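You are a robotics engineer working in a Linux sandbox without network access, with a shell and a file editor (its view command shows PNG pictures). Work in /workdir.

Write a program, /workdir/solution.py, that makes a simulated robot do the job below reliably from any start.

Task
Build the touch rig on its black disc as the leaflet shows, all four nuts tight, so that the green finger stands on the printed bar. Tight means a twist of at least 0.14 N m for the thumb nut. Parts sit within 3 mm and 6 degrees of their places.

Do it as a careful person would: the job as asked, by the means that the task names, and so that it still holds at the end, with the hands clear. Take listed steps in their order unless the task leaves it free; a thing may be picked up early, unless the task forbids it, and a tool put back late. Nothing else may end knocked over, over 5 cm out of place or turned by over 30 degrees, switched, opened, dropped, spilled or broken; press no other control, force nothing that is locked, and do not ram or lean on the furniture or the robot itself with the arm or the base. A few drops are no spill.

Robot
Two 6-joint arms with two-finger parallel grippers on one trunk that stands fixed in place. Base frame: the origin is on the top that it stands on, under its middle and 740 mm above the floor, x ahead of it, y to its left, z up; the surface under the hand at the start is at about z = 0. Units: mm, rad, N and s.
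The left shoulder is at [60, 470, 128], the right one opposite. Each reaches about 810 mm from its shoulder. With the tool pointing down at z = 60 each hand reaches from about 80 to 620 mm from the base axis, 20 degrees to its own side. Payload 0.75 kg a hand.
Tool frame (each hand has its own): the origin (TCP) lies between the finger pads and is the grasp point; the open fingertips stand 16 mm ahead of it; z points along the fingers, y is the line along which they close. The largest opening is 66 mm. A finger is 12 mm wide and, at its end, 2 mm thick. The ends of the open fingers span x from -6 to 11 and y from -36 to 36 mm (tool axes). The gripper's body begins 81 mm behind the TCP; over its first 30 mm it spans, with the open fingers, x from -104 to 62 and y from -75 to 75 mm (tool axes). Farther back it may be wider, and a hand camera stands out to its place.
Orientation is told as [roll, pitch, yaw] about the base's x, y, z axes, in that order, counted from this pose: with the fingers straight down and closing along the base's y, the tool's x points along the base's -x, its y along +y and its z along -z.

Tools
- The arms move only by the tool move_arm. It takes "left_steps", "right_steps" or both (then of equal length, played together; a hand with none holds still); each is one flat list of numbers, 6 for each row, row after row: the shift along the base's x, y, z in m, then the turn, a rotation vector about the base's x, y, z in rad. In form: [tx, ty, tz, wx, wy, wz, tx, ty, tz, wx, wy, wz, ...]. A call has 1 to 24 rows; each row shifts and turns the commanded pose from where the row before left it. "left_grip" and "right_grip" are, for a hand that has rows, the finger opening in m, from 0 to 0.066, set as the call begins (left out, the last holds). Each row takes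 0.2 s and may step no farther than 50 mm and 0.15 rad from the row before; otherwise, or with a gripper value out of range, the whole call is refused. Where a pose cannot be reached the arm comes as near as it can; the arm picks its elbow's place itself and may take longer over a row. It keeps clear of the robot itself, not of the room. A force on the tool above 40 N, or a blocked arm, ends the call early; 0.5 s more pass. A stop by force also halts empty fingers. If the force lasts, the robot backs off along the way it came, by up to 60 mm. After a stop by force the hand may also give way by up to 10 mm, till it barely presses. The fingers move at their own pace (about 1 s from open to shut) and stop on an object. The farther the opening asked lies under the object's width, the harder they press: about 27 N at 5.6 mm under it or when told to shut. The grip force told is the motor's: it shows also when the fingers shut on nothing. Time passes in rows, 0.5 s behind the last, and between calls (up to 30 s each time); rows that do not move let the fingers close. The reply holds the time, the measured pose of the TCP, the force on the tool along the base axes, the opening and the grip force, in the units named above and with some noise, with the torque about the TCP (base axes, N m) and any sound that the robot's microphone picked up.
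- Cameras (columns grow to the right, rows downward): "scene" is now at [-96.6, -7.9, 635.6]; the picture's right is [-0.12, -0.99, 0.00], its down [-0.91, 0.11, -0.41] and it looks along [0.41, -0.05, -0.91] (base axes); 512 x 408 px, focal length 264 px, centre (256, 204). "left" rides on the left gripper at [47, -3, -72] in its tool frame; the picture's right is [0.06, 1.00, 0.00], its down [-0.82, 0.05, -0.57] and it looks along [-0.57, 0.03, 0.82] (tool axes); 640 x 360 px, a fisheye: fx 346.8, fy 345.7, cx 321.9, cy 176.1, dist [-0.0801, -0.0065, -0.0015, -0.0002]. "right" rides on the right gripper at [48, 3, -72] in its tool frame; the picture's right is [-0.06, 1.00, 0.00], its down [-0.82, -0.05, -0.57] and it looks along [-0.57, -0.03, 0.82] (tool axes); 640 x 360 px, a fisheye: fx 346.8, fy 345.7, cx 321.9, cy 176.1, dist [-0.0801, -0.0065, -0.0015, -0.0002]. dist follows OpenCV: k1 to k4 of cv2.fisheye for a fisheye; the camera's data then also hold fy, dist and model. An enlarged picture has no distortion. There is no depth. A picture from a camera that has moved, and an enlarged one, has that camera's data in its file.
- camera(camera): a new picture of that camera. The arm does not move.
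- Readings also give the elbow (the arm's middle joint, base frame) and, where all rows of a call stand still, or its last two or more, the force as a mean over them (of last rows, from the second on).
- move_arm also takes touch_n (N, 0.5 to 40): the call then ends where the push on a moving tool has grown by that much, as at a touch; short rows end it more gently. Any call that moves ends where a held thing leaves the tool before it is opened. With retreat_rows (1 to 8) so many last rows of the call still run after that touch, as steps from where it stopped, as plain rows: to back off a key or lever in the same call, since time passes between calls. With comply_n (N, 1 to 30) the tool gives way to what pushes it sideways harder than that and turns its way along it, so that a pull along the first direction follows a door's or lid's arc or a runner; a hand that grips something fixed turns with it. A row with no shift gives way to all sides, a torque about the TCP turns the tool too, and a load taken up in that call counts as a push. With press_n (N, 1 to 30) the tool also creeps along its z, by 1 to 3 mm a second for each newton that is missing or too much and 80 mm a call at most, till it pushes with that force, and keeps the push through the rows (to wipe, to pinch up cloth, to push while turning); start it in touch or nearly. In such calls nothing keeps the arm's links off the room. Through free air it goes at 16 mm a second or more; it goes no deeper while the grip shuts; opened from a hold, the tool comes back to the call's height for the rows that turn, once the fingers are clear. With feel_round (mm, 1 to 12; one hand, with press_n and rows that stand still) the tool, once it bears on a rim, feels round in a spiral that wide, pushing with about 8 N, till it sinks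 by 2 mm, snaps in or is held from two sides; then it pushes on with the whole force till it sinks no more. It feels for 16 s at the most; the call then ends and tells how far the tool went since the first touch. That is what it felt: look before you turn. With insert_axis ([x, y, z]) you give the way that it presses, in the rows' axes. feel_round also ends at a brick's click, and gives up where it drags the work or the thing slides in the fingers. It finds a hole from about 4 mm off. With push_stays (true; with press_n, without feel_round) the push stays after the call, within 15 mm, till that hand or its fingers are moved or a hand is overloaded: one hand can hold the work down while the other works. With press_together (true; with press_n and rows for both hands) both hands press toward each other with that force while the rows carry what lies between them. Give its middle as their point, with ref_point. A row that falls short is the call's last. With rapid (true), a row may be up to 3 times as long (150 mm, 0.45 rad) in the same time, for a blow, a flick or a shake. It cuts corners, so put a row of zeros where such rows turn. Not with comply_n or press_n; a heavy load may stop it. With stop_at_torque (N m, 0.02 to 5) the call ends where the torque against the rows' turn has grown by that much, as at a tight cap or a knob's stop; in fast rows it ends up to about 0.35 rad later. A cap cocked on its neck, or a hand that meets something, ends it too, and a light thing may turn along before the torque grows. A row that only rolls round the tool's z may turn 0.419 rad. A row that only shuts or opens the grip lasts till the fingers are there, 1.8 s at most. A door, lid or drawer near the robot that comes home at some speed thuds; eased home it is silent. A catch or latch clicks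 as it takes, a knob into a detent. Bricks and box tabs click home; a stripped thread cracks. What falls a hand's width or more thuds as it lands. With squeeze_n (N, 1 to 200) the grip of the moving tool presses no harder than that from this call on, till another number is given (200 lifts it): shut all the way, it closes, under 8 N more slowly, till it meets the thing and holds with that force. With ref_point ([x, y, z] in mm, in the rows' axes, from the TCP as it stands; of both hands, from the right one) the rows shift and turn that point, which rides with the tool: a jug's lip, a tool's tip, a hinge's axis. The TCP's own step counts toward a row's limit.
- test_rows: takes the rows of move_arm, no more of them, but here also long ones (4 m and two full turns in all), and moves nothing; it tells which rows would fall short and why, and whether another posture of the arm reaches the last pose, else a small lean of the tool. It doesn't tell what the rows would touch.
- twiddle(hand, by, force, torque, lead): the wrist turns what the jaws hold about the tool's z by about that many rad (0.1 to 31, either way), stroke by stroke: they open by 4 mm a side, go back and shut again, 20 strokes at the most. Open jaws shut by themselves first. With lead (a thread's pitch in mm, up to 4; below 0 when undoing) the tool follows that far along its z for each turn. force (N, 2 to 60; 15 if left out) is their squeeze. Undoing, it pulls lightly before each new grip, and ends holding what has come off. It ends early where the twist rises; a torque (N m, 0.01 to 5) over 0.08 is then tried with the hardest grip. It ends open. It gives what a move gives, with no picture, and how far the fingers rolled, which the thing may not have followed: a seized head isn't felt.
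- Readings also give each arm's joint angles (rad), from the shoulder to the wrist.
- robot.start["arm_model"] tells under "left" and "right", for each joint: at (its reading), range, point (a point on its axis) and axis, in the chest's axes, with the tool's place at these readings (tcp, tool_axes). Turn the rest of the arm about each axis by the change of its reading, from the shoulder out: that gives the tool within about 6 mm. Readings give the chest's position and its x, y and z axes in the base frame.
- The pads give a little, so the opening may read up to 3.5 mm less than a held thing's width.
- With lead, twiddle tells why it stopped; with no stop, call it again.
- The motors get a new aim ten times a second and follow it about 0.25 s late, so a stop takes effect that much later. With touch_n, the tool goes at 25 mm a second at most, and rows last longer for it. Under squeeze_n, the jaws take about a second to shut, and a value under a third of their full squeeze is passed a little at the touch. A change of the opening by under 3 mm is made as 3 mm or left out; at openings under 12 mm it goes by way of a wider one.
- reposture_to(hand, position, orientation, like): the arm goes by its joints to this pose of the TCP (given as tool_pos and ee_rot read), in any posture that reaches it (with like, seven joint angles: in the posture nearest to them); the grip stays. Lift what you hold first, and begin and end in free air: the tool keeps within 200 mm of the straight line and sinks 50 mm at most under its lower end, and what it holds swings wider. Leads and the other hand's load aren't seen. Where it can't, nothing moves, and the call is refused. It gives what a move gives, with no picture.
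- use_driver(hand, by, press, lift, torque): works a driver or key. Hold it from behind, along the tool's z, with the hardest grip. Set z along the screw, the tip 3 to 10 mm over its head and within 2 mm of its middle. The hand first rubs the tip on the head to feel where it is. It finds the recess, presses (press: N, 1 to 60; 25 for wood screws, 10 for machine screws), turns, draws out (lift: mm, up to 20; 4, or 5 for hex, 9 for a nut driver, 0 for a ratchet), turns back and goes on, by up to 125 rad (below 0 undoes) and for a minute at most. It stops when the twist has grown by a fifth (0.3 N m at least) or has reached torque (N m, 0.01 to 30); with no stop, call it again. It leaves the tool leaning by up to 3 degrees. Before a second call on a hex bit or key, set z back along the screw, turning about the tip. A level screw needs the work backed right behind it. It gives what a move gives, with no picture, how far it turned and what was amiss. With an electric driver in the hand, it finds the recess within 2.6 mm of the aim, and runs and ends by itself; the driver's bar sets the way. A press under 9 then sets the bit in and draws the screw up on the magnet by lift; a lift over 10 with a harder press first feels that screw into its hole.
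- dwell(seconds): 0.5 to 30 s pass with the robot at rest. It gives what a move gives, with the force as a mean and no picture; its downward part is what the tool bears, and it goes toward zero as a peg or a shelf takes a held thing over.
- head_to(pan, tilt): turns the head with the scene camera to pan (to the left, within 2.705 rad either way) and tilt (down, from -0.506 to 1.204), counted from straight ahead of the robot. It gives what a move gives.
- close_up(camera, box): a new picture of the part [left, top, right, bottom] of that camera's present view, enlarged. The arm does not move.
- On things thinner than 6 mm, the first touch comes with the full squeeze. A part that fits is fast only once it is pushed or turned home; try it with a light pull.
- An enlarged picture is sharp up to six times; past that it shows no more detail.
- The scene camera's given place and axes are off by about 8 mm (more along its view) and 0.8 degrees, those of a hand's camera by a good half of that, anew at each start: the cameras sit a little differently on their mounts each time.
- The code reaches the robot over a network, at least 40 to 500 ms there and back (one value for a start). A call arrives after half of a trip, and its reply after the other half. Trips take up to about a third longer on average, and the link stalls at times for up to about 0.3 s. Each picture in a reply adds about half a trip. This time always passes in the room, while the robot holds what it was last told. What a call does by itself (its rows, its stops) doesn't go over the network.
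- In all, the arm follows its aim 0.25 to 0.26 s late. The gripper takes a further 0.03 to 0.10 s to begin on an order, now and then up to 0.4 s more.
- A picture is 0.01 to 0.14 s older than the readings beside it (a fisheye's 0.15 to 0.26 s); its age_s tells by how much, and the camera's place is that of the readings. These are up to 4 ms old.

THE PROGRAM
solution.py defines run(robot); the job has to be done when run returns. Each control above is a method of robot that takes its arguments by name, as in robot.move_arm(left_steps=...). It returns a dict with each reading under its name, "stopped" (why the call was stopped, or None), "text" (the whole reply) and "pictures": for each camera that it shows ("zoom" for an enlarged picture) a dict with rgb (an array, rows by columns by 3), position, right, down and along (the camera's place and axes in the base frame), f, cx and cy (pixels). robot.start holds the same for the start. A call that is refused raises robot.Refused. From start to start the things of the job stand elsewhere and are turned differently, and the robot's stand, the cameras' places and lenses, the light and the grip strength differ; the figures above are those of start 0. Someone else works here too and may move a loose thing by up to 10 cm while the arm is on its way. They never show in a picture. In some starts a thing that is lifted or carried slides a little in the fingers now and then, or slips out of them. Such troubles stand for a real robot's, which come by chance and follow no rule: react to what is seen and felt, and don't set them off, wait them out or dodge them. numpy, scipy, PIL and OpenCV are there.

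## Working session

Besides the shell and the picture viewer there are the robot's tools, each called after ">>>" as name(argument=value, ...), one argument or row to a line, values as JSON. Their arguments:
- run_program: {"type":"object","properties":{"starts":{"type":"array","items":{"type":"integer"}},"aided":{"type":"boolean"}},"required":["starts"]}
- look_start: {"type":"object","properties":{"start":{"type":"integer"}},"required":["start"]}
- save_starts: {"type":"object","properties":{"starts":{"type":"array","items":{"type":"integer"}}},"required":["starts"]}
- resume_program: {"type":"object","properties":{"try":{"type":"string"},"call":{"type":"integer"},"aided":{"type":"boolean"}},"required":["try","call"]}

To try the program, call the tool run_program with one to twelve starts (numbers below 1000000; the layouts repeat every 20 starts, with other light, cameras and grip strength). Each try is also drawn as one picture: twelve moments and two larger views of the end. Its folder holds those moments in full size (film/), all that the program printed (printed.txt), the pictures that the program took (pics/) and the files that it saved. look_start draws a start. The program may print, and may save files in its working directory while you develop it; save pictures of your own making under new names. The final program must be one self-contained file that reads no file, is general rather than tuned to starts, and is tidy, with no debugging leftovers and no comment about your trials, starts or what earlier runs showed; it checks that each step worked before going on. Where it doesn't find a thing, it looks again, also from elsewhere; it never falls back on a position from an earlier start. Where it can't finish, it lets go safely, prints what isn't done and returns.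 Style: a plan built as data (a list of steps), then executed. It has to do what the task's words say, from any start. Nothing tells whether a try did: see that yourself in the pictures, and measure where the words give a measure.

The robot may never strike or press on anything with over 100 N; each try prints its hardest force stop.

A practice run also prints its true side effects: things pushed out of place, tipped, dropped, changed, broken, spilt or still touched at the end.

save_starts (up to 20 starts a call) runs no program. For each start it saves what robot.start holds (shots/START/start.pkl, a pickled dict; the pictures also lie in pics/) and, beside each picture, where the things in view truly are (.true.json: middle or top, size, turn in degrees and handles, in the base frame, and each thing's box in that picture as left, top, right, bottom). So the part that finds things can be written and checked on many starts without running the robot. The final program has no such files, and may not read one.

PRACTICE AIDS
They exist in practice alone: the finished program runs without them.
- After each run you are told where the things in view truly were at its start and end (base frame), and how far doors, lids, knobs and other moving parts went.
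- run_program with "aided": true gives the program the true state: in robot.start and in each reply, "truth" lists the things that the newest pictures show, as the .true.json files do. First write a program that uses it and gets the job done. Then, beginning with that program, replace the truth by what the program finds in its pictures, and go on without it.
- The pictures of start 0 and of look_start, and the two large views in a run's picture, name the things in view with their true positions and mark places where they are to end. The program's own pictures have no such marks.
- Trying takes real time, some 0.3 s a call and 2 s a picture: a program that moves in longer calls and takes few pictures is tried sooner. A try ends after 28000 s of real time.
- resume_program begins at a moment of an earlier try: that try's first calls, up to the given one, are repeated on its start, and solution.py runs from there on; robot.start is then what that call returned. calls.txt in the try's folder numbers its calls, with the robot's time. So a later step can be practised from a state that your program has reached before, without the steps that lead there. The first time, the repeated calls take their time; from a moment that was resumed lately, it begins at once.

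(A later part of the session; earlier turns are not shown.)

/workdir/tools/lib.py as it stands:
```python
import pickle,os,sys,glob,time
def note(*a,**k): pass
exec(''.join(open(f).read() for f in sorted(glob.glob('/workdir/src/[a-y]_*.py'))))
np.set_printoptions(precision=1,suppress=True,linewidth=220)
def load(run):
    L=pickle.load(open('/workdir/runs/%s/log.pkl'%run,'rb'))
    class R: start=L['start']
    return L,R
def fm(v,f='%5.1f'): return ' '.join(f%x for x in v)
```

```bash
cd /workdir && cat src/f_handling.py src/g_strays.py
```

```text
# ---------------------------------------------------------------- handling

PARKED = {'left': at(280, 340, 190) @ DOWN, 'right': at(300, -380, 220) @ DOWN}
PAD = 2.0


def leaning(pose, lean):
    """The tool pointing down a pose's z, its camera's side lowered by the lean."""
    return pose @ DOWN @ frame(turn([0, -lean, 0]))


def clear_level(bench, arm, goal):
    """The height at which the hand and its load pass above all that stands on the way to a goal."""
    start = arm.tool
    load = [hand_points(0, round(arm.opening))] + [surface_points([body], 8) for body in bench.bodies(arm.side, at())]
    load = np.vstack([points @ pose[:3, :3].T for points in load for pose in (start, goal)])
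    things = np.array([[*moved(pose, (x, y, z)), np.hypot(half_x, half_y * (kind == 'box'))]
                       for model, pose in bench.obstacles() for kind, x, y, foot, top, half_x, half_y in model
                       for z in (foot, top)])
    line = np.linspace(start[:2, 3], goal[:2, 3], 30)
    away = np.linalg.norm(things[:, None, :2] - line, axis=2).min(1) - things[:, 3]
    near = away[:, None] < np.linalg.norm(load[:, :2], axis=1) + 16
    return ((things[:, 2:3] * near).max(0) - load[:, 2]).max() + 22


def route(bench, arm, goal):
    """The way to a goal: up, across and down, with the wrist turning the way that it can."""
    level, joints = clear_level(bench, arm, goal), arm.posture(goal)
    first, last = (raised(pose, max(level - pose[2, 3], least)) for pose, least in ((arm.tool, 0), (goal, 8)))
    shares = (1 / 3, 2 / 3) if joints is not None and np.abs(joints - arm.joints)[3:].sum() > 2.2 else ()
    between = [frame(arm.forward(arm.joints + arm.offsets + share * (joints - arm.joints))[0][:3, :3],
                     (first + share * (last - first))[:3, 3]) for share in shares]
    return [first, *between, last, goal]


def travel(bench, arm, goal, opening=None):
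    arm.move(*route(bench, arm, goal), opening=opening)


def park(bench, but=None):
    for arm in bench.arms.values():
        if arm is not but and norm(gap(arm.tool, PARKED[arm.side])[:3]) > 60:
            travel(bench, arm, PARKED[arm.side])


def survey_anew(bench, station):
    """Seeks a station with the scene camera, the arms out of the way, and turns the head if need be."""
    park(bench)
    for pan in (0, 0.6, -0.6):
        bench.robot.head_to(pan=pan, tilt=1.15)
        if bench.survey(View(bench.robot.camera(camera='scene')['pictures']['scene']), station):
            return
    raise Trouble(f'the {station} is not found')


def overview(bench, arm, station):
    """Lets a hand find a station from high above, unless it knows it."""
    for again in (False, True):
        if (arm.side, station) in bench.known:
            return
        if again:
            survey_anew(bench, station)
        x, y, _ = bench.middle_of(station)
        goal = at(max(x + 20, 170), y, 170) @ DOWN
        goal = raised(goal, max(clear_level(bench, arm, goal) - 170, 0))
        with suppress(*() if again else [Trouble]):
            travel(bench, arm, goal)
            bench.look(arm, station, WIDE_BOX)
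            bench.known.add((arm.side, station))


def grasp_pose(part, pose, yaw, lean=0.0, height=0.0):
    """The tool's pose for a part that lies so. Yaw counts about the part's axis, lean and height from the vertical."""
    hold = pose @ at(z=KINDS[part.kind].tips + 4, yaw=yaw)
    upright = hold @ frame(turn([0, np.arctan2(hold[2, 0], hold[2, 2]), 0]))
    tips = leaning(upright @ at(z=height - 4 + min(3 * abs(lean), 1.3)), lean)
    return tips @ at(-PAD - np.clip(8 * lean, -3, 6), 0, -TIPS)


def locate(bench, arm, part):
    view = bench.look(arm, part.owner, but=part if part.stray else None, needed=not part.stray)
    if not bench.find_standing(view, part):
        raise Trouble(f'the {part.kind} is not where it was')


def take_hold(bench, arm, part, yaw, lean=0.0, height=0.0):
    """Grips a part, and checks by width and by sight that it is between the fingers."""
    kind, owner = KINDS[part.kind], part.owner
    above = part.height - kind.tips

    def grasp(extra):
        return grasp_pose(part, bench.pose_of(part), yaw, lean, height + extra)

    travel(bench, arm, grasp(above + 22), kind.width + 10)
    locate(bench, arm, part)
    arm.sink(grasp(above + 4), TIPS * UP, 1.5, 3)
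    if part.stray:
        locate(bench, arm, part)
    arm.sink(grasp(0), TIPS * UP, 0.8, 0.7 if part.stray else 1.2)
    arm.grip(0)
    note('grip', opening=arm.opening, off=gap(grasp(0), arm.tool)[:3], yaw=yaw / DEG, lean=lean / DEG, height=height)
    if abs(arm.opening - kind.width + 1.5) > 3:
        raise Trouble(f'the fingers missed the {part.kind}')
    bench.put(part, bench.pose_of(part), arm.side)
    if not bench.find_held(arm.picture(NEAR_BOX), arm, part, fresh=not part.stray):
        bench.put(part, bench.pose_of(part), owner)
        raise Trouble(f'the {part.kind} lies badly in the fingers')
    arm.held, arm.held_yaw, arm.setbacks = part, yaw, 0
    note('held', at=part.pose[:3, 3], up=part.pose[:3, 2] / DEG)


def let_go(bench, arm, pose):
    """Opens the fingers and lifts the hand off the part, which is expected to end at the pose."""
    part, arm.held = arm.held, None
    arm.grip(KINDS[part.kind].width + 12)
    bench.put(part, pose, bench.nearest_station(pose[:3, 3]))
    part.stray = False
    arm.lift(surface_points([(part.model, pose)])[:, 2].max() + 17 - moved(arm.tool, TIPS * UP)[2])


def pick(bench, arm, part, place):
    """Takes a part from its tray, with the hand leaning if its place is far off or the post in the way."""
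    kind, pose = KINDS[part.kind], bench.pose_of(part)
    away = norm((place[:3, 3] - arm.points[0])[:2]) + 0.25 * max(place[2, 3] + kind.tips - 40, 0)
    lean, yaws = np.arcsin(np.clip((away - 515) / 270, 0, 0.5)), (90,)
    if part.kind == 'locating pin' and norm(gap(bench.pose_of(bench.part('collared post')), pose)[:2]) < 90:
        lean = -22 * DEG
    elif lean < 4 * DEG or 90 not in kind.yaws:
        lean, yaws = 0, kind.yaws
    for yaw in arm.handed * DEG * np.array(yaws):
        if arm.reaches(*route(bench, arm, grasp_pose(part, pose, yaw, lean, -6))):
            take_hold(bench, arm, part, yaw, lean)
            return arm.lift(kind.lift + 8)
    raise Trouble(f'the {part.kind} is out of reach')


# ---------------------------------------------------------------- parts that have fallen or been moved

def has_room(bench, part, tool, points, margin):
    """Whether points of the tool keep clear of the table, of the leaflet beyond the disc and of all but the part."""
    points, behind = moved(tool, points), moved(tool, -1e3 * UP)
    ahead = max(((points - back * tool[:3, 2]) @ [1, 0, -0.36]).max() for back in (0, 60))
    if points[:, 2].min() < margin or ahead > max(bench.middle_of('disc')[0] + 125, 320):
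        return False
    return not any(hidden_by(model, moved(inv(pose), points), moved(inv(pose), behind), margin).any()
                   for model, pose in bench.obstacles(part))


def reached(bench, arm, choices):
    """Of choices, each (cost, tool pose, ...), those that the arm gets to, the easiest first."""
    costs = [choice[0] + arm.strain(choice[1]) + bench.chance.uniform(0, 0.05) for choice in choices]
    for index in np.argsort(costs)[:40]:
        if costs[index] < np.inf and arm.reaches(*route(bench, arm, choices[index][1])):
            yield choices[index][1:]


def glance(bench, arm, part, spot, distance):
    """A picture of a spot from above, or None if the hand does not get there."""
    bearing = np.arctan2(*(spot - arm.points[0])[1::-1]) + bench.chance.uniform(-1, 1)
    choices = []
    for extra, lean, yaw in itertools.product((0, 35, 80), (0, 0.35, 0.7), np.arange(-3, 4) / 2):
        tool = leaning(at(*spot, bearing + yaw), lean) @ at(0.4 * (distance + extra) - 47, 0, 72 - distance - extra)
        if has_room(bench, part, tool, hand_points(0, 66), 12):
            choices.append((extra / 50 + lean + abs(yaw) / 3, tool))
    for tool, in reached(bench, arm, choices):
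        travel(bench, arm, tool, 66)
        return bench.look(arm, bench.nearest_station(spot), WIDE_BOX, needed=False)


def seek(bench, arm, part, place):
    """Looks for a lost part: where it was last, then farther and farther off. What seems to be it is seen from near."""
    home = bench.stations[part.tray] @ part.home
    guesses = [part.pose, home] + [raised(place, height) for height in np.arange(0, KINDS[part.kind].depth + 1, 6)]
    last = moved(part.pose, part.middle) * [1, 1, 0]
    spots = lattice(110, 110, 220, 0) + [170, 130 * np.sign(arm.points[0, 1]), 0]
    for spot in [last, last, *sorted(spots, key=lambda spot: norm(spot - last))]:
        view = glance(bench, arm, part, spot, 235)
        for rough in itertools.islice(bench.sightings(view, part, spot, 105, guesses, 0.55), 3) if view else ():
            middle = moved(rough, part.middle)
            near = glance(bench, arm, part, middle, 110 + 1.5 * part.size)
            for pose in bench.sightings(near, part, middle, 14, [rough, *guesses], 0.7) if near else ():
                part.stray = not part.alike(pose, home, 3)
                if part.stray:
                    bench.put(part, settled(bench, part, pose), bench.nearest_station(middle))
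                else:
                    bench.put(part, home, part.tray)
                note('FOUND', at=moved(bench.pose_of(part), part.middle), tilt=tilt_of(bench.pose_of(part)) / DEG, stray=part.stray, true=truth_of(part.kind, middle))
                return
    raise Trouble(f'the {part.kind} is not found')


def settled(bench, part, pose):
    """A seen pose, made exactly upright and put exactly on the surface where it nearly is."""
    if part.kind == 'spacer' and tilt_of(pose) > 135 * DEG:
        pose = pose @ at(z=part.height) @ DOWN
    if tilt_of(pose) < 2 / part.size:
        pose = about(moved(pose, part.middle), np.r_[0, 0, 0, np.cross(pose[:3, 2], UP)]) @ pose
    sunk = bench.floor(moved(pose, part.middle)[None], part)[0] - part.lowest(pose)
    return raised(pose, sunk) if abs(sunk) < 3 else pose


def grasps(bench, part, pose):
    """The ways in which the hand has room to grip a part that lies so; those along its axis cost least."""
    kind = KINDS[part.kind]
    yaws = np.add.outer(kind.yaws, (0, 180)).ravel() * DEG
    if 30 in kind.yaws:
        yaws = np.arctan2(pose[2, 1], pose[2, 0]) + np.arange(0, 360, 30) * DEG
    points = hand_points(kind.width, min(kind.width + 10, 66))
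    for yaw, lean in itertools.product(yaws, np.arange(-37.5, 46, 7.5) * DEG):
        for height in np.arange(0, 8, 1.5):
            tool = grasp_pose(part, pose, yaw, lean, height)
            if tilt_of(tool @ DOWN) < 48 * DEG and has_room(bench, part, tool, points, 1):
                cramped = not has_room(bench, part, raised(tool, 3), points, 3.5)
                cost = 1.5 * tilt_of(inv(pose) @ tool @ DOWN) + 0.3 * tilt_of(tool @ DOWN) + abs(tool[2, 1])
                yield cost + 0.025 * height ** 2 + 0.3 * cramped, tool, (yaw, lean, height)
                break


def yaw_at_place(bench, arm, part, grip, place):
    """The hand's yaw for setting a part in that it grips so; None if there is none."""
    kind = KINDS[part.kind]
    if tilt_of(grip @ DOWN) < kind.slant * DEG:
        tools = [place @ at(z=3, yaw=yaw * DEG) @ grip for yaw in range(0, 360, kind.period or 15)]
        points = hand_points(kind.width, min(kind.width + 12, 66))
        choices = [(arm.strain(raised(tool, kind.depth + 20)), tool) for tool in tools if has_room(bench, part, tool, points, 3)]
        for tool, in reached(bench, arm, choices):
            return yaw_of(tool) - yaw_of(bench.stations['disc'])


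def free_spots(bench, arm, part):
    """Flat spots on the arm's side, the roomiest first."""
    spots = lattice(15, 70, 165, 0) + [185, 125 * np.sign(arm.points[0, 1]), 0]
    spots[:, 2] = bench.floor(spots, part)
    edges = surface_points(bench.obstacles(part), 6)
    room = np.minimum(np.linalg.norm(spots[:, None, :2] - edges[:, :2], axis=2).min(1), part.size + 30) * (spots[:, 2] < 12)
    room -= 0.03 * np.linalg.norm(spots - arm.tool[:3, 3], axis=1) + 0.1 * np.abs(spots[:, 0] - 190)
    for _ in range(6):
        spot = spots[room.argmax()]
        room[np.linalg.norm(spots - spot, axis=1) < 40] = -np.inf
        yield spot


def ways_to_lay(bench, arm, spot):
    """The ways to lay the held part down at a spot: on its foot, or on its side with room for a slanting grip."""
    part, kind = arm.held, KINDS[arm.held.kind]
    hand = hand_points(kind.width, min(kind.width + 12, 66))
    points = np.vstack([hand, surface_points([(part.model, part.pose)], 6)])
    leans = np.arange(-45, 56, 5) * DEG - wrapped(np.arctan2(part.pose[0, 2], -part.pose[2, 2]), 5 * DEG)
    for yaw, lean in itertools.product(np.arange(0, 360, 20) * DEG, leans):
        pose = leaning(at(yaw=yaw), lean) @ part.pose
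        tilt = tilt_of(pose)
        if kind.rights * DEG < tilt and not 83 * DEG < tilt < 120 * DEG:
            continue
        pose = at(*spot - [*moved(pose, part.middle)[:2], part.lowest(pose)]) @ pose
        tool = pose @ inv(part.pose)
        if not has_room(bench, part, raised(tool, 5), points, 3):
            continue
        if tilt <= kind.rights * DEG:
            yield tilt + 0.3 * abs(lean), tool
        else:
            regrip = grasp_pose(part, pose, np.arctan2(pose[2, 1], pose[2, 0]), 45 * DEG, 3)
            if has_room(bench, part, regrip, hand, 5):
                yield 2 + 3 * abs(tilt - 87 * DEG) + 3 * arm.strain(regrip), tool


def lay_off(bench, arm):
    """Lays the held part down at a free spot, so that it can be gripped in a better way."""
    part = arm.held
    for spot in free_spots(bench, arm, part):
        for tool, in reached(bench, arm, list(ways_to_lay(bench, arm, spot))):
            note('LAY OFF', spot=spot, tilt=tilt_of(tool @ part.pose) / DEG, lean=tilt_of(tool @ DOWN) / DEG)
            travel(bench, arm, raised(tool, 22))
            bench.look(arm, bench.nearest_station(spot), WIDE_BOX, needed=False)
            arm.sink(tool, TIPS * UP, 4)
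            let_go(bench, arm, bench.pose_of(part))
            return bench.lose(part)
    raise Trouble(f'there is no room to lay the {part.kind} down')


def retrieve(bench, arm, part, place):
    """Picks a stray part up. Where it cannot be set in as it is gripped, it is first laid down in a better way."""
    for _ in range(4):
        pose, chosen, yaw, slants = bench.pose_of(part), None, None, set()
        for tool, way in reached(bench, arm, list(grasps(bench, part, pose))):
            chosen, slant = chosen or way, round(8 * pose[:3, 2] @ tool[:3, 0])
            if slant not in slants or KINDS[part.kind].period:
                slants.add(slant)
                yaw = yaw_at_place(bench, arm, part, inv(pose) @ tool, place)
            if yaw is not None or tilt_of(inv(pose) @ tool @ DOWN) > (KINDS[part.kind].slant + 10) * DEG:
                break
        if chosen is None:
            raise Trouble(f'the {part.kind} lies where it cannot be gripped')
        note('RETRIEVE', way=np.array(chosen if yaw is None else way) / [DEG, DEG, 1], yaw=yaw and yaw / DEG)
        take_hold(bench, arm, part, *chosen if yaw is None else way)
        arm.lift(20)
        if yaw is not None:
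            arm.held_yaw = yaw
            return
        lay_off(bench, arm)
        seek(bench, arm, part, place)
    raise Trouble(f'the {part.kind} does not come to lie so that it can be used')
```

```bash
cd /workdir && cat src/h_steps.py src/i_plan.py src/z_dev.py
```

```text
# ---------------------------------------------------------------- setting parts in

PITCH, STROKE, TIGHT = 1.0, 2.7, 0.23


def seat_pose(bench, arm, place):
    """The tool's pose that brings the held part to a place, turned as suits the hand."""
    part, kind = arm.held, KINDS[arm.held.kind]
    spare = wrapped(yaw_of(place @ inv(part.pose)) - yaw_of(bench.stations['disc']) - arm.held_yaw)
    part.pose = part.pose @ at(yaw=spare - wrapped(spare, kind.period * DEG) if kind.period else spare)
    return place @ inv(part.pose)


def place_of(bench, step):
    return (bench.stations['disc'] if step.on == 'disc' else bench.pose_of(bench.part(step.on))) @ step.place


class Seating:
    """The way of a held part down to its place."""

    def __init__(self, bench, arm, step):
        self.bench, self.arm, self.step = bench, arm, step
        self.part, self.kind = bench.part(step.kind, step.number), KINDS[step.kind]

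    def goal(self, height):
        return seat_pose(self.bench, self.arm, place_of(self.bench, self.step) @ at(z=height))

    @property
    def miss(self):
        return gap(self.bench.pose_of(self.part), place_of(self.bench, self.step))

    @property
    def height(self):
        return self.miss[2]

    def look(self):
        bench, arm = self.bench, self.arm
        loose = bench.part(self.step.on) if self.step.on in ('printed bar', 'finger arm') else None
        view = bench.look(arm, 'disc', but=loose if self.step.on == 'finger arm' else None)
        if loose and not bench.find_standing(view, loose):
            raise Trouble(f'the {loose.kind} has moved')
        if not bench.find_held(view, arm, self.part):
            raise Trouble(f'the {self.part.kind} is not seen in the fingers')
        note('seen', d=self.miss[:3], r=self.miss[3:] / DEG, F=arm.force)

    def approach(self):
        travel(self.bench, self.arm, self.goal(self.kind.depth + 24))
        self.look()
        self.arm.sink(self.goal(self.kind.depth + 9), self.part.pose[:3, 3], 1.5, 3)

    def align(self, gate):
        """Brings the part exactly over its place, a little above the gate's height."""
        askew = (0.35 if self.kind.period == 180 else 1.2) * DEG
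        for allowed in (0.7, 0.9, 1.2, 1.6, 2.2):
            self.look()
            off = self.arm.sink(self.goal(gate + 2.5), self.part.pose[:3, 3], 0.4, askew=askew)
            note('aligned', d=self.miss[:3], r=self.miss[3:] / DEG, F=self.arm.force)
            if off < allowed:
                return
            self.rise(gate)
        raise Trouble(f'the hand does not come to rest over the place of the {self.part.kind}')

    def rise(self, gate):
        self.arm.lift(14, self.goal(gate))
        self.arm.move(self.goal(min(self.height - 3, gate + 9)), pace=6)

    def push(self, down_to=0.0):
        """Lowers the part until it is there or blocked."""
        stalls = 0
        while self.height > down_to + 1.2 and stalls < (1 if self.arm.force[2] > 11 else 3):
            before = self.height
            if stalls:
                self.arm.press(3)
            else:
                self.arm.nudge(self.goal(max(before - 6, down_to - 0.5)), self.part.pose[:3, 3], 0.6, pressing=True)
            stalls = stalls + 1 if before - self.height < 1.5 else 0
            note('push', d=self.miss[:3], r=self.miss[3:] / DEG, F=self.arm.force)

    def feel(self):
        self.arm.play_rows(np.zeros(12), press_n=6, feel_round=2, insert_axis=[0, 0, -1])
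        self.arm.aim = self.arm.joints
        note('felt')

    def release(self, rise=0):
        """Lets go, and looks whether the part has come to its place or is up to so much higher."""
        let_go(self.bench, self.arm, place_of(self.bench, self.step))
        if tilt_of(self.arm.tool @ DOWN) > 33 * DEG:
            travel(self.bench, self.arm, at(*moved(self.arm.tool, TIPS * UP) + 24 * UP, self.arm.handed) @ DOWN)
        seen = self.bench.find_standing(self.bench.look(self.arm, 'disc', but=self.part), self.part, rise=rise)
        note('PLACED ' + self.part.kind, d=self.miss[:3], r=self.miss[3:] / DEG, seen=seen)
        if not seen:
            raise Trouble(f'the {self.part.kind} is not seen at its place')


def fetch(bench, arm, step):
    seating = Seating(bench, arm, step)
    if arm.held is None and seating.part.stray:
        retrieve(bench, arm, seating.part, place_of(bench, step))
    elif arm.held is None:
        overview(bench, arm, seating.part.tray)
        pick(bench, arm, seating.part, place_of(bench, step))
    seating.approach()
    return seating


# ---------------------------------------------------------------- the steps

def plug(bench, arm, step):
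    """Puts a part onto a peg or into a hole, feeling for the fit where it is blocked."""
    seating = fetch(bench, arm, step)
    gate = seating.kind.depth
    home = max(2.6, gate / 4.5)
    for attempt in range(6):
        seating.align(gate)
        seating.push()
        seating.look()
        if seating.height > home and norm(seating.miss[:2]) < 1.8 and attempt % 2 == 0:
            seating.feel()
            seating.look()
            if home < seating.height < gate - 2:
                seating.push()
                seating.look()
        if seating.height < home:
            break
        gate = min(seating.height, seating.kind.depth)
        seating.rise(gate)
    else:
        raise Trouble(f'the {step.kind} does not go in')
    seating.release(rise=6)
    if seating.height > 2.6:
        raise Trouble(f'the {step.kind} sits too high')


def lay(bench, arm, step):
    """Lays a part down loosely."""
    seating = fetch(bench, arm, step)
    seating.align(-0.5)
    seating.release()


def lower_finger(bench, arm, step):
    """Lowers the finger through its guide, lightly held, and stands it upright on the bar."""
    seating = fetch(bench, arm, step)
    gate = seating.kind.depth
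    arm.grip(0, squeeze=2)
    for _ in range(4):
        seating.align(gate)
        guide = moved(bench.part(step.on).pose, (-33, 0, 10))
        seating.push(8)
        seating.look()
        if seating.height < 14:
            break
        seating.rise(gate)
    else:
        raise Trouble('the finger does not go through its guide')
    seating.step = step._replace(on='disc', place=at(guide[0] - 0.4, 0, BAR_TOP))
    arm.sink(seating.goal(3), seating.part.pose[:3, 3], 0.5)
    seating.push(-0.3)
    note('righted', d=seating.miss[:3], r=seating.miss[3:] / DEG, F=arm.force, guide=guide)
    seating.release(rise=6)


def stir_bar(bench, arm):
    """Moves the bar in small circles on its plate, so that hanging pins find their holes."""
    bar, plate = bench.part('printed bar'), bench.part('upper plate')
    take_hold(bench, arm, bar, arm.handed * 90 * DEG)
    middle = seat_pose(bench, arm, bench.pose_of(plate) @ at(z=6))
    arm.relax()
    arm.nudge(raised(middle, arm.tool[2, 3] - middle[2, 3]), bar.pose[:3, 3])
    angle = np.linspace(0, 6 * np.pi, 25)
    spiral = 2.0 * np.sin(angle / 6)[:, None] * np.c_[np.cos(angle), np.sin(angle)]
    arm.play_rows(np.c_[np.diff(spiral, axis=0) / 1000, np.zeros((24, 4))])
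    note('stirred', d=gap(bench.pose_of(bar), bench.pose_of(plate))[:3], F=arm.force)
    let_go(bench, arm, bench.pose_of(plate) @ at(z=6))
    locate(bench, arm, bar)


def drop_pin(bench, arm, step):
    """Starts a pin in its hole and lets it slide home: a push on it would tip the loose stack."""
    seating = fetch(bench, arm, step)
    gate, pin = seating.kind.depth, seating.part
    arm.grip(0, squeeze=1)
    for _ in range(4):
        seating.align(gate)
        seating.push(gate - 3.5)
        seating.look()
        if seating.height < gate - 2:
            break
        seating.rise(gate)
    else:
        raise Trouble('the pin does not go in')
    seating.release(rise=10)
    for _ in range(3):
        if seating.height < 1.8:
            bench.pinned[step.kind, step.number] = step.place
            if step.number:
                bench.pinned['upper plate', 0] = at(z=-6)
            return
        watch = arm.tool
        stir_bar(bench, arm)
        travel(bench, arm, watch)
        bench.put(pin, place_of(bench, step))
        bench.find_standing(bench.look(arm, 'disc', but=pin), pin, rise=10)
        note('PIN', d=seating.miss[:3])
    raise Trouble('the pin does not slide home')


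def tighten(bench, arm, step):
    """Runs a nut down in whole turns of the wrist, then slowly on to well over the twist asked."""
    nut = bench.part(step.kind, step.number)

    def grasp():
        middle = bench.pose_of(nut)[:3, 3]
        return at(*middle[:2], 33.5 + 0.3 * (middle[2] - 28) + TIPS, yaw_of(arm.tool)) @ DOWN

    def turn_left():
        view = bench.look(arm, 'disc', but=nut)
        pose, support = bench.match(view, nut, lattice(0.5, 0.5, 0.5, 2), [0], [0.3, 0.3, 1.5, LEVEL, LEVEL, LEVEL])
        if support < 0.5:
            raise Trouble('the nut is not seen on its stud')
        height = pose[2, 3] - step.place[2, 3]
        nut.pose = raised(step.place, height)
        note('nut', up=height, miss=arm.miss(grasp(), TIPS * UP), tilt=gap(grasp(), arm.tool)[3:5] / DEG)
        return height / PITCH * 2 * np.pi

    def approach():
        travel(bench, arm, raised(grasp(), 36), 28)
        arm.roll(0.3 - arm.wound)
        arm.true_spindle(-3)
        bench.look(arm, 'disc', but=nut)
        arm.sink(raised(grasp(), 15), TIPS * UP, 1.5, 3)
        arm.sink(raised(grasp(), 1), TIPS * UP, 0.8)
        arm.relax()

    def centre(within):
        for _ in range(4):
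            miss = arm.miss(grasp(), TIPS * UP)
            if norm(miss[:2]) < within and abs(miss[2]) < within + 0.8:
                break
            arm.nudge(grasp(), TIPS * UP, 0.8)
            if abs(miss[2]) > 1.5:
                arm.relax()

    firm, stopped = 0, True
    for _ in range(22):
        if stopped:
            approach()
        left = turn_left()
        centre(1)
        arm.grip(0)
        gripped = arm.tool
        stopped = left > 1 and not firm and arm.roll(min(left - 0.8, STROKE - arm.wound), stop_at_torque=0.15)['stopped']
        while not stopped and firm < 3 and arm.wound < STROKE - 0.1:
            stopped = arm.roll(0.15 if arm.twist > 0.12 else 0.25 if firm else 0.4, still=2)['stopped']
            slipping = norm(arm.miss(gripped, TIPS * UP)[:2]) > 2
            firm += arm.twist > (0.15 if slipping else TIGHT)
            note('twist', t=arm.twist, w=arm.opening, miss=arm.miss(gripped, TIPS * UP), firm=firm)
            if slipping:
                break
        note('stroke', w=arm.opening, miss=arm.miss(grasp(), TIPS * UP), stopped=stopped)
        arm.grip(28)
        if firm == 3 and turn_left() < 2.4 * np.pi:
            arm.lift(32)
            arm.roll(-arm.wound)
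            return
        firm %= 3
        if stopped:
            arm.lift(32)
        elif arm.wound > STROKE - 1:
            centre(2)
            arm.roll((-STROKE - arm.wound) / 2)
            arm.true_spindle(-STROKE - arm.wound)
    raise Trouble('the nut does not get tight')


def draw_out(bench, arm, step):
    """Takes the finger arm, by the end wall of its square hole, from beside the shoulder to where it can be gripped."""
    part = bench.part(step.kind)

    def pinch(aside, height, pose=None):
        wall = (bench.pose_of(part) if pose is None else pose) @ at(43, aside, part.height + height, 90 * DEG)
        return leaning(wall, -22 * DEG) @ at(-PAD, 0, -TIPS)

    for _ in range(4):
        if arm.reaches(*route(bench, arm, at(y=-10) @ grasp_pose(part, bench.pose_of(part), 0))):
            return
        travel(bench, arm, pinch(30, 45), 26)
        locate(bench, arm, part)
        arm.move(pinch(8, 22), opening=13)
        aside = next((aside for aside in (0, 1.5, 3) if arm.reaches(pinch(aside, 8), pinch(aside, -5))), None)
        if aside is None:
            raise Trouble(f'the {part.kind} is out of reach')
        locate(bench, arm, part)
        arm.sink(pinch(aside + 2, 7), TIPS * UP, 1.5, 3)
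        arm.sink(pinch(aside, aside - 3), TIPS * UP, 1.0, 0.7)
        note('pinch', aside=aside, miss=arm.miss(pinch(aside, -3), TIPS * UP), F=arm.force)
        arm.grip(0)
        note('pinch', w=arm.opening)
        end = place_of(bench, step)
        if arm.opening > 2:
            arm.move(pinch(aside + 2, 3), pinch(38, 3), pinch(-42, 3, end), pinch(aside, 3, end), pace=8)
            arm.sink(pinch(aside, aside - 2, end), TIPS * UP, 5)
            bench.put(part, end)
        note('pinch', w=arm.opening)
        arm.grip(13)
        arm.move(arm.tool @ at(z=-45), pace=8)
        bench.lose(part)
        seek(bench, arm, part, end)
    raise Trouble(f'the {part.kind} does not come out')


# ---------------------------------------------------------------- the plan

Step = namedtuple('Step', 'action kind number hand on place')

PLAN = (
    [Step(plug, 'spacer', i, 'left', 'disc', at(*stud, 10)) for i, stud in enumerate(STUDS)]
    + [Step(plug, 'lower plate', 0, 'left', 'disc', at(z=22))]
    + [Step(plug, 'thumb nut', i, 'left', 'disc', at(*stud, 34)) for i, stud in enumerate(STUDS)]
    + [Step(tighten, 'thumb nut', i, 'left' if y > 0 else 'right', 'disc', at(x, y, 28)) for i, (x, y) in enumerate(STUDS)]
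    + [Step(plug, 'load cell', 0, 'left', 'lower plate', at(z=-4)),
       Step(plug, 'upper plate', 0, 'right', 'load cell', at(z=28)),
       Step(lay, 'printed bar', 0, 'right', 'upper plate', at(z=6))]
    + [Step(drop_pin, 'locating pin', i, 'right', 'printed bar', at(*hole, -5.5)) for i, hole in enumerate(PIN_HOLES)]
    + [Step(plug, 'collared post', 0, 'right', 'disc', at(66, 0, 10)),
       Step(draw_out, 'finger arm', 0, 'right', 'tray B', at(82, -30, 7)),
       Step(plug, 'finger arm', 0, 'right', 'collared post', at(-33, 0, 93)),
       Step(lower_finger, 'test finger', 0, 'right', 'finger arm', at(-33, 0, -19))]
)


def get_ready(bench):
    """Finds the disc and the trays, parks the hands and lets their cameras find the fingers."""
    view = View(bench.robot.start['pictures']['scene'])
    unseen = [station for station in REGIONS if not bench.survey(view, station)]
    for arm in (bench.arms['right'], bench.arms['left']):
        arm.move(at(220, arm.tool[1, 3], 220) @ DOWN, PARKED[arm.side])
        for opening in (66, 45, 25):
            arm.grip(opening)
            if arm.find_fingers(NEAR_BOX):
                break
    for station in unseen:
        survey_anew(bench, station)


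def regroup(bench, arm, step):
    """After trouble, finds out whether the hand still holds its part, lifts it clear and doubts all places."""
    part = bench.part(step.kind, step.number)
    if arm.held is part:
        arm.grip(0)
        arm.setbacks += 1
    elif arm.held:
        let_go(bench, arm, bench.pose_of(arm.held))
    if arm.held is None or arm.opening < 3:
        arm.held = None
        arm.grip(arm.opening + 10)
        if step.action is not tighten:
            note('LOST ' + part.kind)
            bench.lose(part)
    with suppress(Trouble):
        arm.lift(np.clip(220 - arm.tool[2, 3], 5, 55))
    bench.known -= {(arm.side, station) for station in bench.stations}


def do_step(bench, step):
    """Does one step, and after trouble takes it up again from what is seen."""
    arm, part = bench.arms[step.hand], bench.part(step.kind, step.number)
    for attempt in range(9):
        try:
            if attempt:
                regroup(bench, arm, step)
            park(bench, but=arm)
            overview(bench, arm, 'disc')
            if arm.held and arm.setbacks > 1:
                lay_off(bench, arm)
            if part.owner is None:
                overview(bench, arm, part.tray)
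                seek(bench, arm, part, place_of(bench, step))
                if part.alike(bench.pose_of(part), place_of(bench, step), 3):
                    part.stray = False
                    return bench.put(part, place_of(bench, step))
            return step.action(bench, arm, step)
        except (Trouble, bench.robot.Refused) as trouble:
            print(f'{step.kind}: {trouble}')
            note(f'TROUBLE {trouble}')
    raise Trouble(f'the {step.kind} could not be fitted')


def run(robot):
    bench, to_do = Bench(robot), list(PLAN)
    try:
        get_ready(bench)
        while to_do:
            do_step(bench, to_do[0])
            del to_do[0]
    except (Trouble, robot.Refused) as trouble:
        print(f'Stopped: {trouble}.')
    for arm in bench.arms.values():
        if arm.held:
            with suppress(Trouble, robot.Refused):
                lay_off(bench, arm)
    with suppress(Trouble, robot.Refused):
        park(bench)
    undone = ', '.join(f'{step.action.__name__} ({step.kind} {step.number + 1})' for step in to_do)
    print(f'Not done: {undone}.' if to_do else 'The rig is built.')


# ================================================================ development only
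import base64, os, pickle, time, traceback, zlib
np.set_printoptions(precision=2, suppress=True, linewidth=200)
DEV = dict(n=0, t=0, truth=None, pic=None, log=open('notes.txt', 'w'), calls=[])


def note(tag, view=None, outline=None, **values):
    def show(v):
        if isinstance(v, np.ndarray):
            return '[' + ' '.join('%.2f' % x if abs(x) < 3 else '%.1f' % x for x in v.ravel()) + ']'
        return '%.2f' % v if isinstance(v, (float, np.floating)) else str(v)
    print('%d %.0fs %s' % (DEV['n'], DEV['t'], tag), *('%s=%s' % (k, show(v)) for k, v in values.items()), file=DEV['log'], flush=True)
    if view is not None:
        if not hasattr(view, 'drawn'):
            view.drawn = np.clip(255 * (view.rgb / 255.) ** .7, 0, 255).astype(np.uint8)[..., ::-1].copy()
            view.drawn[cv2.morphologyEx(view.blocked, cv2.MORPH_GRADIENT, np.ones((2, 2), np.uint8)) > 0] = (160, 80, 0)
        for u in view.project(outline[0]):
            cv2.circle(view.drawn, tuple(np.clip(u * 16, -1e5, 1e5).astype(int).tolist()), 12, (0, 0, 255) if tag.startswith('match') else (0, 255, 0), -1, cv2.LINE_AA, 4)
        cv2.imwrite('o%04d.jpg' % DEV['n'], view.drawn, [1, 88])
        DEV['calls'].append(('view', DEV['n'], tag, view.pose.copy()))


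def truth_of(kind, near):
    ts = [t for t in DEV['truth'] or [] if t['name'] == kind]
    t = min(ts, key=lambda t: norm(np.array(t['centre']) - near), default=None)
    return t and (t['centre'], t['tilt'])


def extra(reply):
    return {k: v for k, v in reply.items() if not k.startswith(('left_', 'right_', 'chest', 'head')) and k not in ('text', 'pictures', 'truth', 'time_s') and v is not None}


class Spy:
    def __init__(self, robot):
        self.inner, self.start, self.Refused = robot, robot.start, robot.Refused

    def __getattr__(self, name):
        def call(**k):
            r = getattr(self.inner, name)(**k)
            DEV['n'] += 1
            DEV['t'] = r.get('time_s', DEV['t'])
            DEV['truth'] = r.get('truth') or DEV['truth']
            DEV['calls'].append((name, DEV['n'], k, {a: b for a, b in r.items() if a not in ('pictures', 'text')},
                                 dump_state() if name in ('close_up', 'camera') else None))
            return r
        return call


def dump_state():
    b = DEV['bench']
    return pickle.dumps(dict(
        bench={k: v for k, v in vars(b).items() if k not in ('robot', 'arms', 'parts')},
        parts=[{k: v for k, v in vars(p).items() if k != 'model'} for p in b.parts],
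        arms={s: {k: (b.parts.index(v) if k == 'held' and v else v) for k, v in vars(a).items() if k != 'robot'} for s, a in b.arms.items()}))


def load_state(b, blob):
    s = pickle.loads(blob)
    vars(b).update(s['bench'])
    for p, d in zip(b.parts, s['parts']):
        vars(p).update(d)
    for side, d in s['arms'].items():
        vars(b.arms[side]).update(d)
        if 'held' in d:
            b.arms[side].held = None if d['held'] is None else b.parts[d['held']]


def run(robot):
    robot = Spy(robot)
    if STATE:
        blank = dict(rgb=np.zeros((9, 9, 3), np.uint8), f=1, cx=1, cy=1, right=[1, 0, 0], down=[0, 1, 0], along=[0, 0, 1], position=[0, 0, 0])
        robot.start = dict(robot.start, pictures=dict(left=blank, right=blank, scene=blank))
    bench = DEV['bench'] = Bench(robot)
    states = {}
    try:
        if STATE:
            load_state(bench, zlib.decompress(base64.b64decode(STATE)))
            DEV['n'] = CALL
        else:
            get_ready(bench)
        experiment(bench)
        for i, step in enumerate(PLAN):
            if i in STEPS:
                note('STEP %d %s' % (i, step.kind), cpu=time.process_time())
                do_step(bench, step)
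                states[i] = (DEV['n'], dump_state())
    except Exception as e:
        note('FAILED ' + traceback.format_exc())
        print('FAILED', DEV['n'], repr(e))
    try:
        for arm in bench.arms.values():
            travel(bench, arm, PARKED[arm.side])
        robot.close_up(camera='scene', box=[110, 110, 410, 310])
    except Exception as e:
        print('park', repr(e))
    print('done', list(states), 'calls', DEV['n'], 'cpu %.0f' % time.process_time())
    pickle.dump(dict(states=states, calls=DEV['calls'], start={k: v for k, v in robot.start.items()}), open('log.pkl', 'wb'))
```

```bash
cd /workdir && cat tools/ed.py tools/build.py tools/e_inject.py tools/vw.py tools/rc.py && ls runs/031* | head -20
```

```text
def sub(f,a,b):
    f='/workdir/src/'+f if not f.startswith('/') else f
    import glob; f=glob.glob(f+'*')[0]
    s=open(f).read(); assert s.count(a)==1,(f,a,s.count(a)); open(f,'w').write(s.replace(a,b))
def between(f,a,b,new):
    import glob; f=glob.glob('/workdir/src/'+f+'*')[0]
    s=open(f).read(); assert s.count(a)==1,(f,a,s.count(a)); i=s.index(a); j=s.index(b,i+len(a)) if b else len(s)
    open(f,'w').write(s[:i]+new+s[j:])
"""build.py final | build.py dev STEPS [run_folder (after_step | cCALL) [experiment.py]]"""
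import sys,glob,pickle,base64,zlib,ast
body=''.join(open(f).read() for f in sorted(glob.glob('/workdir/src/[a-y]_*.py')))
if sys.argv[1]=='final':
    lines=body.split('\n'); drop=set()
    for n in ast.walk(ast.parse(body)):
        if isinstance(n,ast.Expr) and isinstance(n.value,ast.Call) and getattr(n.value.func,'id','')=='note': drop|=set(range(n.lineno-1,n.end_lineno))
    body='\n'.join(l for i,l in enumerate(lines) if i not in drop)
else:
    body+=open('/workdir/src/z_dev.py').read()+'\nSTEPS = %r\n'%list(eval(sys.argv[2]))
    if len(sys.argv)>3 and sys.argv[3]!='-':
        L=pickle.load(open('/workdir/runs/%s/log.pkl'%sys.argv[3],'rb'))
        if sys.argv[4][0]=='c': n=int(sys.argv[4][1:]); s=[c[4] for c in L['calls'] if c[1]==n and c[0]!='view'][0]
        else: n,s=L['states'][int(sys.argv[4])]
        body+='CALL = %d\nSTATE = %r\n'%(n,base64.b64encode(zlib.compress(s))); print('resume at call',n)
    else: body+='STATE = None\n'
    body+=open(sys.argv[5]).read() if len(sys.argv)>5 else 'def experiment(bench): pass\n'
compile(body,'solution.py','exec'); open('/workdir/solution.py','w').write(body)
def experiment(bench):
    global STEPS, let_go
    rng = np.random.default_rng(int(abs(bench.stations['disc'][0, 3]) * 1000))
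    left = rng.uniform() < LEFT_SHARE
    STEPS = [0, 1, 2, 3, 4, 5, 6, 7, 8, 13] if left else [0, 1, 2, 3, 4] + list(range(13, 24))
    chosen = [rng.integers(0, 2), rng.integers(2, 4), 4, rng.integers(5, 7), rng.integers(7, 9), 13] if left else [rng.integers(14, 16), rng.integers(16, 18), rng.integers(18, 20), rng.choice([20, 22]), 23]
    todo = {(PLAN[i].kind, PLAN[i].number) for i in chosen}
    approach = Seating.approach

    def dropping(self):
        key, arm = (self.step.kind, self.step.number), self.arm
        if key in todo:
            todo.remove(key)
            rows = arm.rows_through(route(bench, arm, self.goal(self.kind.depth + 24)), 22)[0]
            n = max(1, int(rng.uniform() ** 1.3 * (len(rows) - 2)))
            for i in range(0, n, 24):
                arm.play_rows(rows[i:min(n, i + 24)])
            arm.play_rows(rows[n:n + 2], self.kind.width + 6)
            arm.aim = arm.joints
            note('DROP', at=bench.pose_of(self.part)[:3, 3], share=n / len(rows))
            raise Trouble('injected')
        approach(self)
    Seating.approach = dropping
LEFT_SHARE = 0.45
# helpers: restore bench + view at a close_up call of a run
exec(open('/workdir/tools/lib.py').read())
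import json
from PIL import Image
def restore(run, n, LR=None):
    L,R=LR or load(run)
    calls=[c for c in L['calls'] if c[0] in('close_up','camera')]
    i=[c[1] for c in calls].index(n); c=calls[i]
    blank=dict(rgb=np.zeros((9,9,3),np.uint8),f=1,cx=1,cy=1,right=[1,0,0],down=[0,1,0],along=[0,0,1],position=[0,0,0])
    class R2: start=dict(L['start'],pictures=dict(left=blank,right=blank,scene=blank))
    b=Bench(R2); s=pickle.loads(c[4]); vars(b).update(s['bench'])
    for p,d in zip(b.parts,s['parts']): vars(p).update(d)
    for side,d in s['arms'].items():
        vars(b.arms[side]).update(d); b.arms[side].held=None if d['held'] is None else b.parts[d['held']]
    zs=[c2 for c2 in calls if c2[0]=='close_up']; files=sorted(glob.glob('/workdir/runs/%s/pics/*zoom.*g'%run),key=lambda f:int(os.path.basename(f).split('_')[0]))
    f=files[len(files)-len(zs)+[z[1] for z in zs].index(n)]
    pic=json.load(open(os.path.splitext(f)[0]+'.json')); pic['rgb']=np.array(Image.open(f).convert('RGB'))
    class Rb:
        def close_up(self,**k): return dict(pictures=dict(zoom=pic))
    b.robot=Rb()
    for a in b.arms.values(): a.robot=b.robot
    return b,c,pic
def note(tag,view=None,outline=None,**v):
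    if QUIET[0]: return
    print(tag,*('%s=%s'%(k,np.round(x,2) if isinstance(x,(float,np.ndarray,np.floating)) else x) for k,x in v.items()))
    if view is not None:
        if not hasattr(view,'drawn'): view.drawn=np.clip(255*(view.rgb/255.)**.7,0,255).astype(np.uint8)[...,::-1].copy()
        for u in view.project(outline[0]): cv2.circle(view.drawn,tuple(np.clip(u*16,-1e5,1e5).astype(int).tolist()),12,(0,0,255) if tag.startswith('match') else (0,255,0),-1,cv2.LINE_AA,4)
QUIET=[0]
# recovery summary
import sys,re,glob
for d in sorted(sum((glob.glob('/workdir/runs/%s*'%a) for a in sys.argv[1:]),[])):
    out=[];step='';last=''
    for l in open(d+'/notes.txt'):
        m=re.match(r'(\d+) (\d+)s (.*)',l)
        if not m: continue
        n,r=m[1],re.sub(r'\.\d+','',m[3])
        if r.startswith('STEP'):
            if out: print(d[-7:],step,' '.join(out)[:520])
            out=[]; step=r.split(' cpu')[0][5:]
        elif r.startswith('DROP'): out.append(n+':DROP'+r.split('at=')[1].split(' share')[0])
        elif r.startswith('FOUND'): out.append(n+':F'+r[9:].replace(' stray=True','').replace(' tilt=','t').replace(' true=','=').replace(',',''))
        elif r.startswith('RETRIEVE'): out.append('R'+r[13:].replace(' yaw=None',''))
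        elif r.startswith('LAY OFF'): out.append('L'+r[13:].replace(' tilt=','t').replace(' lean=','l'))
        elif r.startswith('TROUBLE') and 'injected' not in r: out.append(n+':T('+r[-16:]+')')
        elif r.startswith('match stray') : out.append('.')
        elif out and r.startswith('aligned'): out.append('a')
    if out: print(d[-7:],step,' '.join(out)[:520])
runs/031_start40:
calls.txt
film
film.png
log.pkl
notes.txt
o0000.jpg
o0003.jpg
o0007.jpg
o0009.jpg
o0011.jpg
o0015.jpg
o0021.jpg
o0024.jpg
o0026.jpg
o0034.jpg
o0036.jpg
o0040.jpg
o0044.jpg
o0051.jpg
```

```bash
cd /workdir && ls runs | tail -30; cat tools/pl.py; cat tools/mont.py; cat tools/lib.py
```

```text
029_start0
029_start1
029_start2
029_start3
029_start4
029_start5
029_start6
029_start7
029_start8
029_start9
030_start16
030_start17
030_start18
030_start19
030_start21
030_start22
030_start24
030_start26
030_start28
030_start29
030_start30
030_start33
031_start40
031_start41
031_start42
031_start43
031_start44
031_start45
031_start46
031_start47
# offline test of the grasp / lay-off planner: pl.py RUN step tilt count
exec(open('/workdir/tools/vw.py').read())
run=sys.argv[1]; LR=load(run); rng=np.random.default_rng(1)
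for si,tilt,count in eval(sys.argv[2]):
  n=[c[1] for c in LR[0]['calls'] if c[0]=='close_up' and c[1]>LR[0]['states'][si-1][0]][0]
  for k in range(count):
    b,c,pic=restore(run,n,LR); s=PLAN[si]; arm=b.arms[s.hand]; part=b.part(s.kind,s.number); place=place_of(b,s); calls=[0]
    def tr(**k): calls[0]+=1; return {}
    b.robot.test_rows=tr
    while 1:
        b.put(part,b.stations[part.tray]@part.home,part.tray)
        p=b.pose_of(part)[:3,3]; p=p+rng.uniform(0,1)*(place[:3,3]-p)+rng.normal(size=3)*30; p[2]=b.floor(p[None],part)[0]
        pose=at(yaw=rng.uniform(0,7))@frame(turn([tilt*DEG,0,0])); pose=at(*p-[*moved(pose,part.middle)[:2],part.lowest(pose)])@pose
        if has_room(b,part,DOWN,moved(DOWN,surface_points([(part.model,raised(pose,2))])),0.5): break
    b.put(part,pose); part.stray=True; out=[]; t=time.time()
    def take_hold(b,arm,part,*way):
        tool=grasp_pose(part,b.pose_of(part),*way); arm.joints=arm.aim=arm.posture(tool); b.put(part,b.pose_of(part),arm.side); arm.held=part
        out.append('grip(lean %d h %.1f slant %d)'%(way[1]/DEG,way[2],tilt_of(part.pose@DOWN)/DEG))
    def travel(b,arm,goal,o=None): pass
    def sink(tool,*a): arm.joints=arm.aim=arm.posture(tool)
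    def let_go(b,arm,pose): arm.held=None; b.put(part,pose,'disc'); out.append('lay(%d,%d tilt %d lean %d)'%(*pose[:2,3],tilt_of(pose)/DEG,tilt_of(arm.tool@DOWN)/DEG))
    def seek(b,arm,part,place):
        pose=part.pose; tl=tilt_of(pose); m=moved(pose,part.middle); ax=np.cross(pose[:3,2],UP); ax/=norm(ax)+1e-9
        pose=about(m,np.r_[0,0,0,ax*(tl if tl<1 else tl-88*DEG)])@pose; b.put(part,raised(pose,b.floor(m[None],part)[0]-part.lowest(pose)),'disc')
    arm.sink=sink; arm.lift=lambda *a:None; b.look=lambda *a,**k:None; QUIET[0]=1
    try: retrieve(b,arm,part,place); out.append('yaw %d q %s'%(arm.held_yaw/DEG,arm.posture(seat_pose(b,arm,place))[2:]))
    except Trouble as e: out.append(str(e))
    print(si,s.kind[-6:],p.round(),*out,'%.1fs'%(time.time()-t),calls[0],flush=True)
import sys
from PIL import Image, ImageDraw
def mont(files, out, cols=3, scale=1.0):
    ims=[Image.open(f).convert('RGB') for f in files]
    ims=[i.resize((int(i.width*scale),int(i.height*scale)),Image.LANCZOS) for i in ims]
    w=max(i.width for i in ims); h=max(i.height for i in ims)
    rows=(len(ims)+cols-1)//cols
    M=Image.new('RGB',(w*cols,h*rows))
    d=ImageDraw.Draw(M)
    for k,i in enumerate(ims):
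        M.paste(i,((k%cols)*w,(k//cols)*h))
        d.text(((k%cols)*w+3,(k//cols)*h+3),files[k].split('/')[-1],fill=(255,0,0))
    M.save(out)
if __name__=='__main__':
    mont(sys.argv[4:], sys.argv[1], int(sys.argv[2]), float(sys.argv[3]))
import pickle,os,sys,glob,time
def note(*a,**k): pass
exec(''.join(open(f).read() for f in sorted(glob.glob('/workdir/src/[a-y]_*.py'))))
np.set_printoptions(precision=1,suppress=True,linewidth=220)
def load(run):
    L=pickle.load(open('/workdir/runs/%s/log.pkl'%run,'rb'))
    class R: start=L['start']
    return L,R
def fm(v,f='%5.1f'): return ' '.join(f%x for x in v)
```

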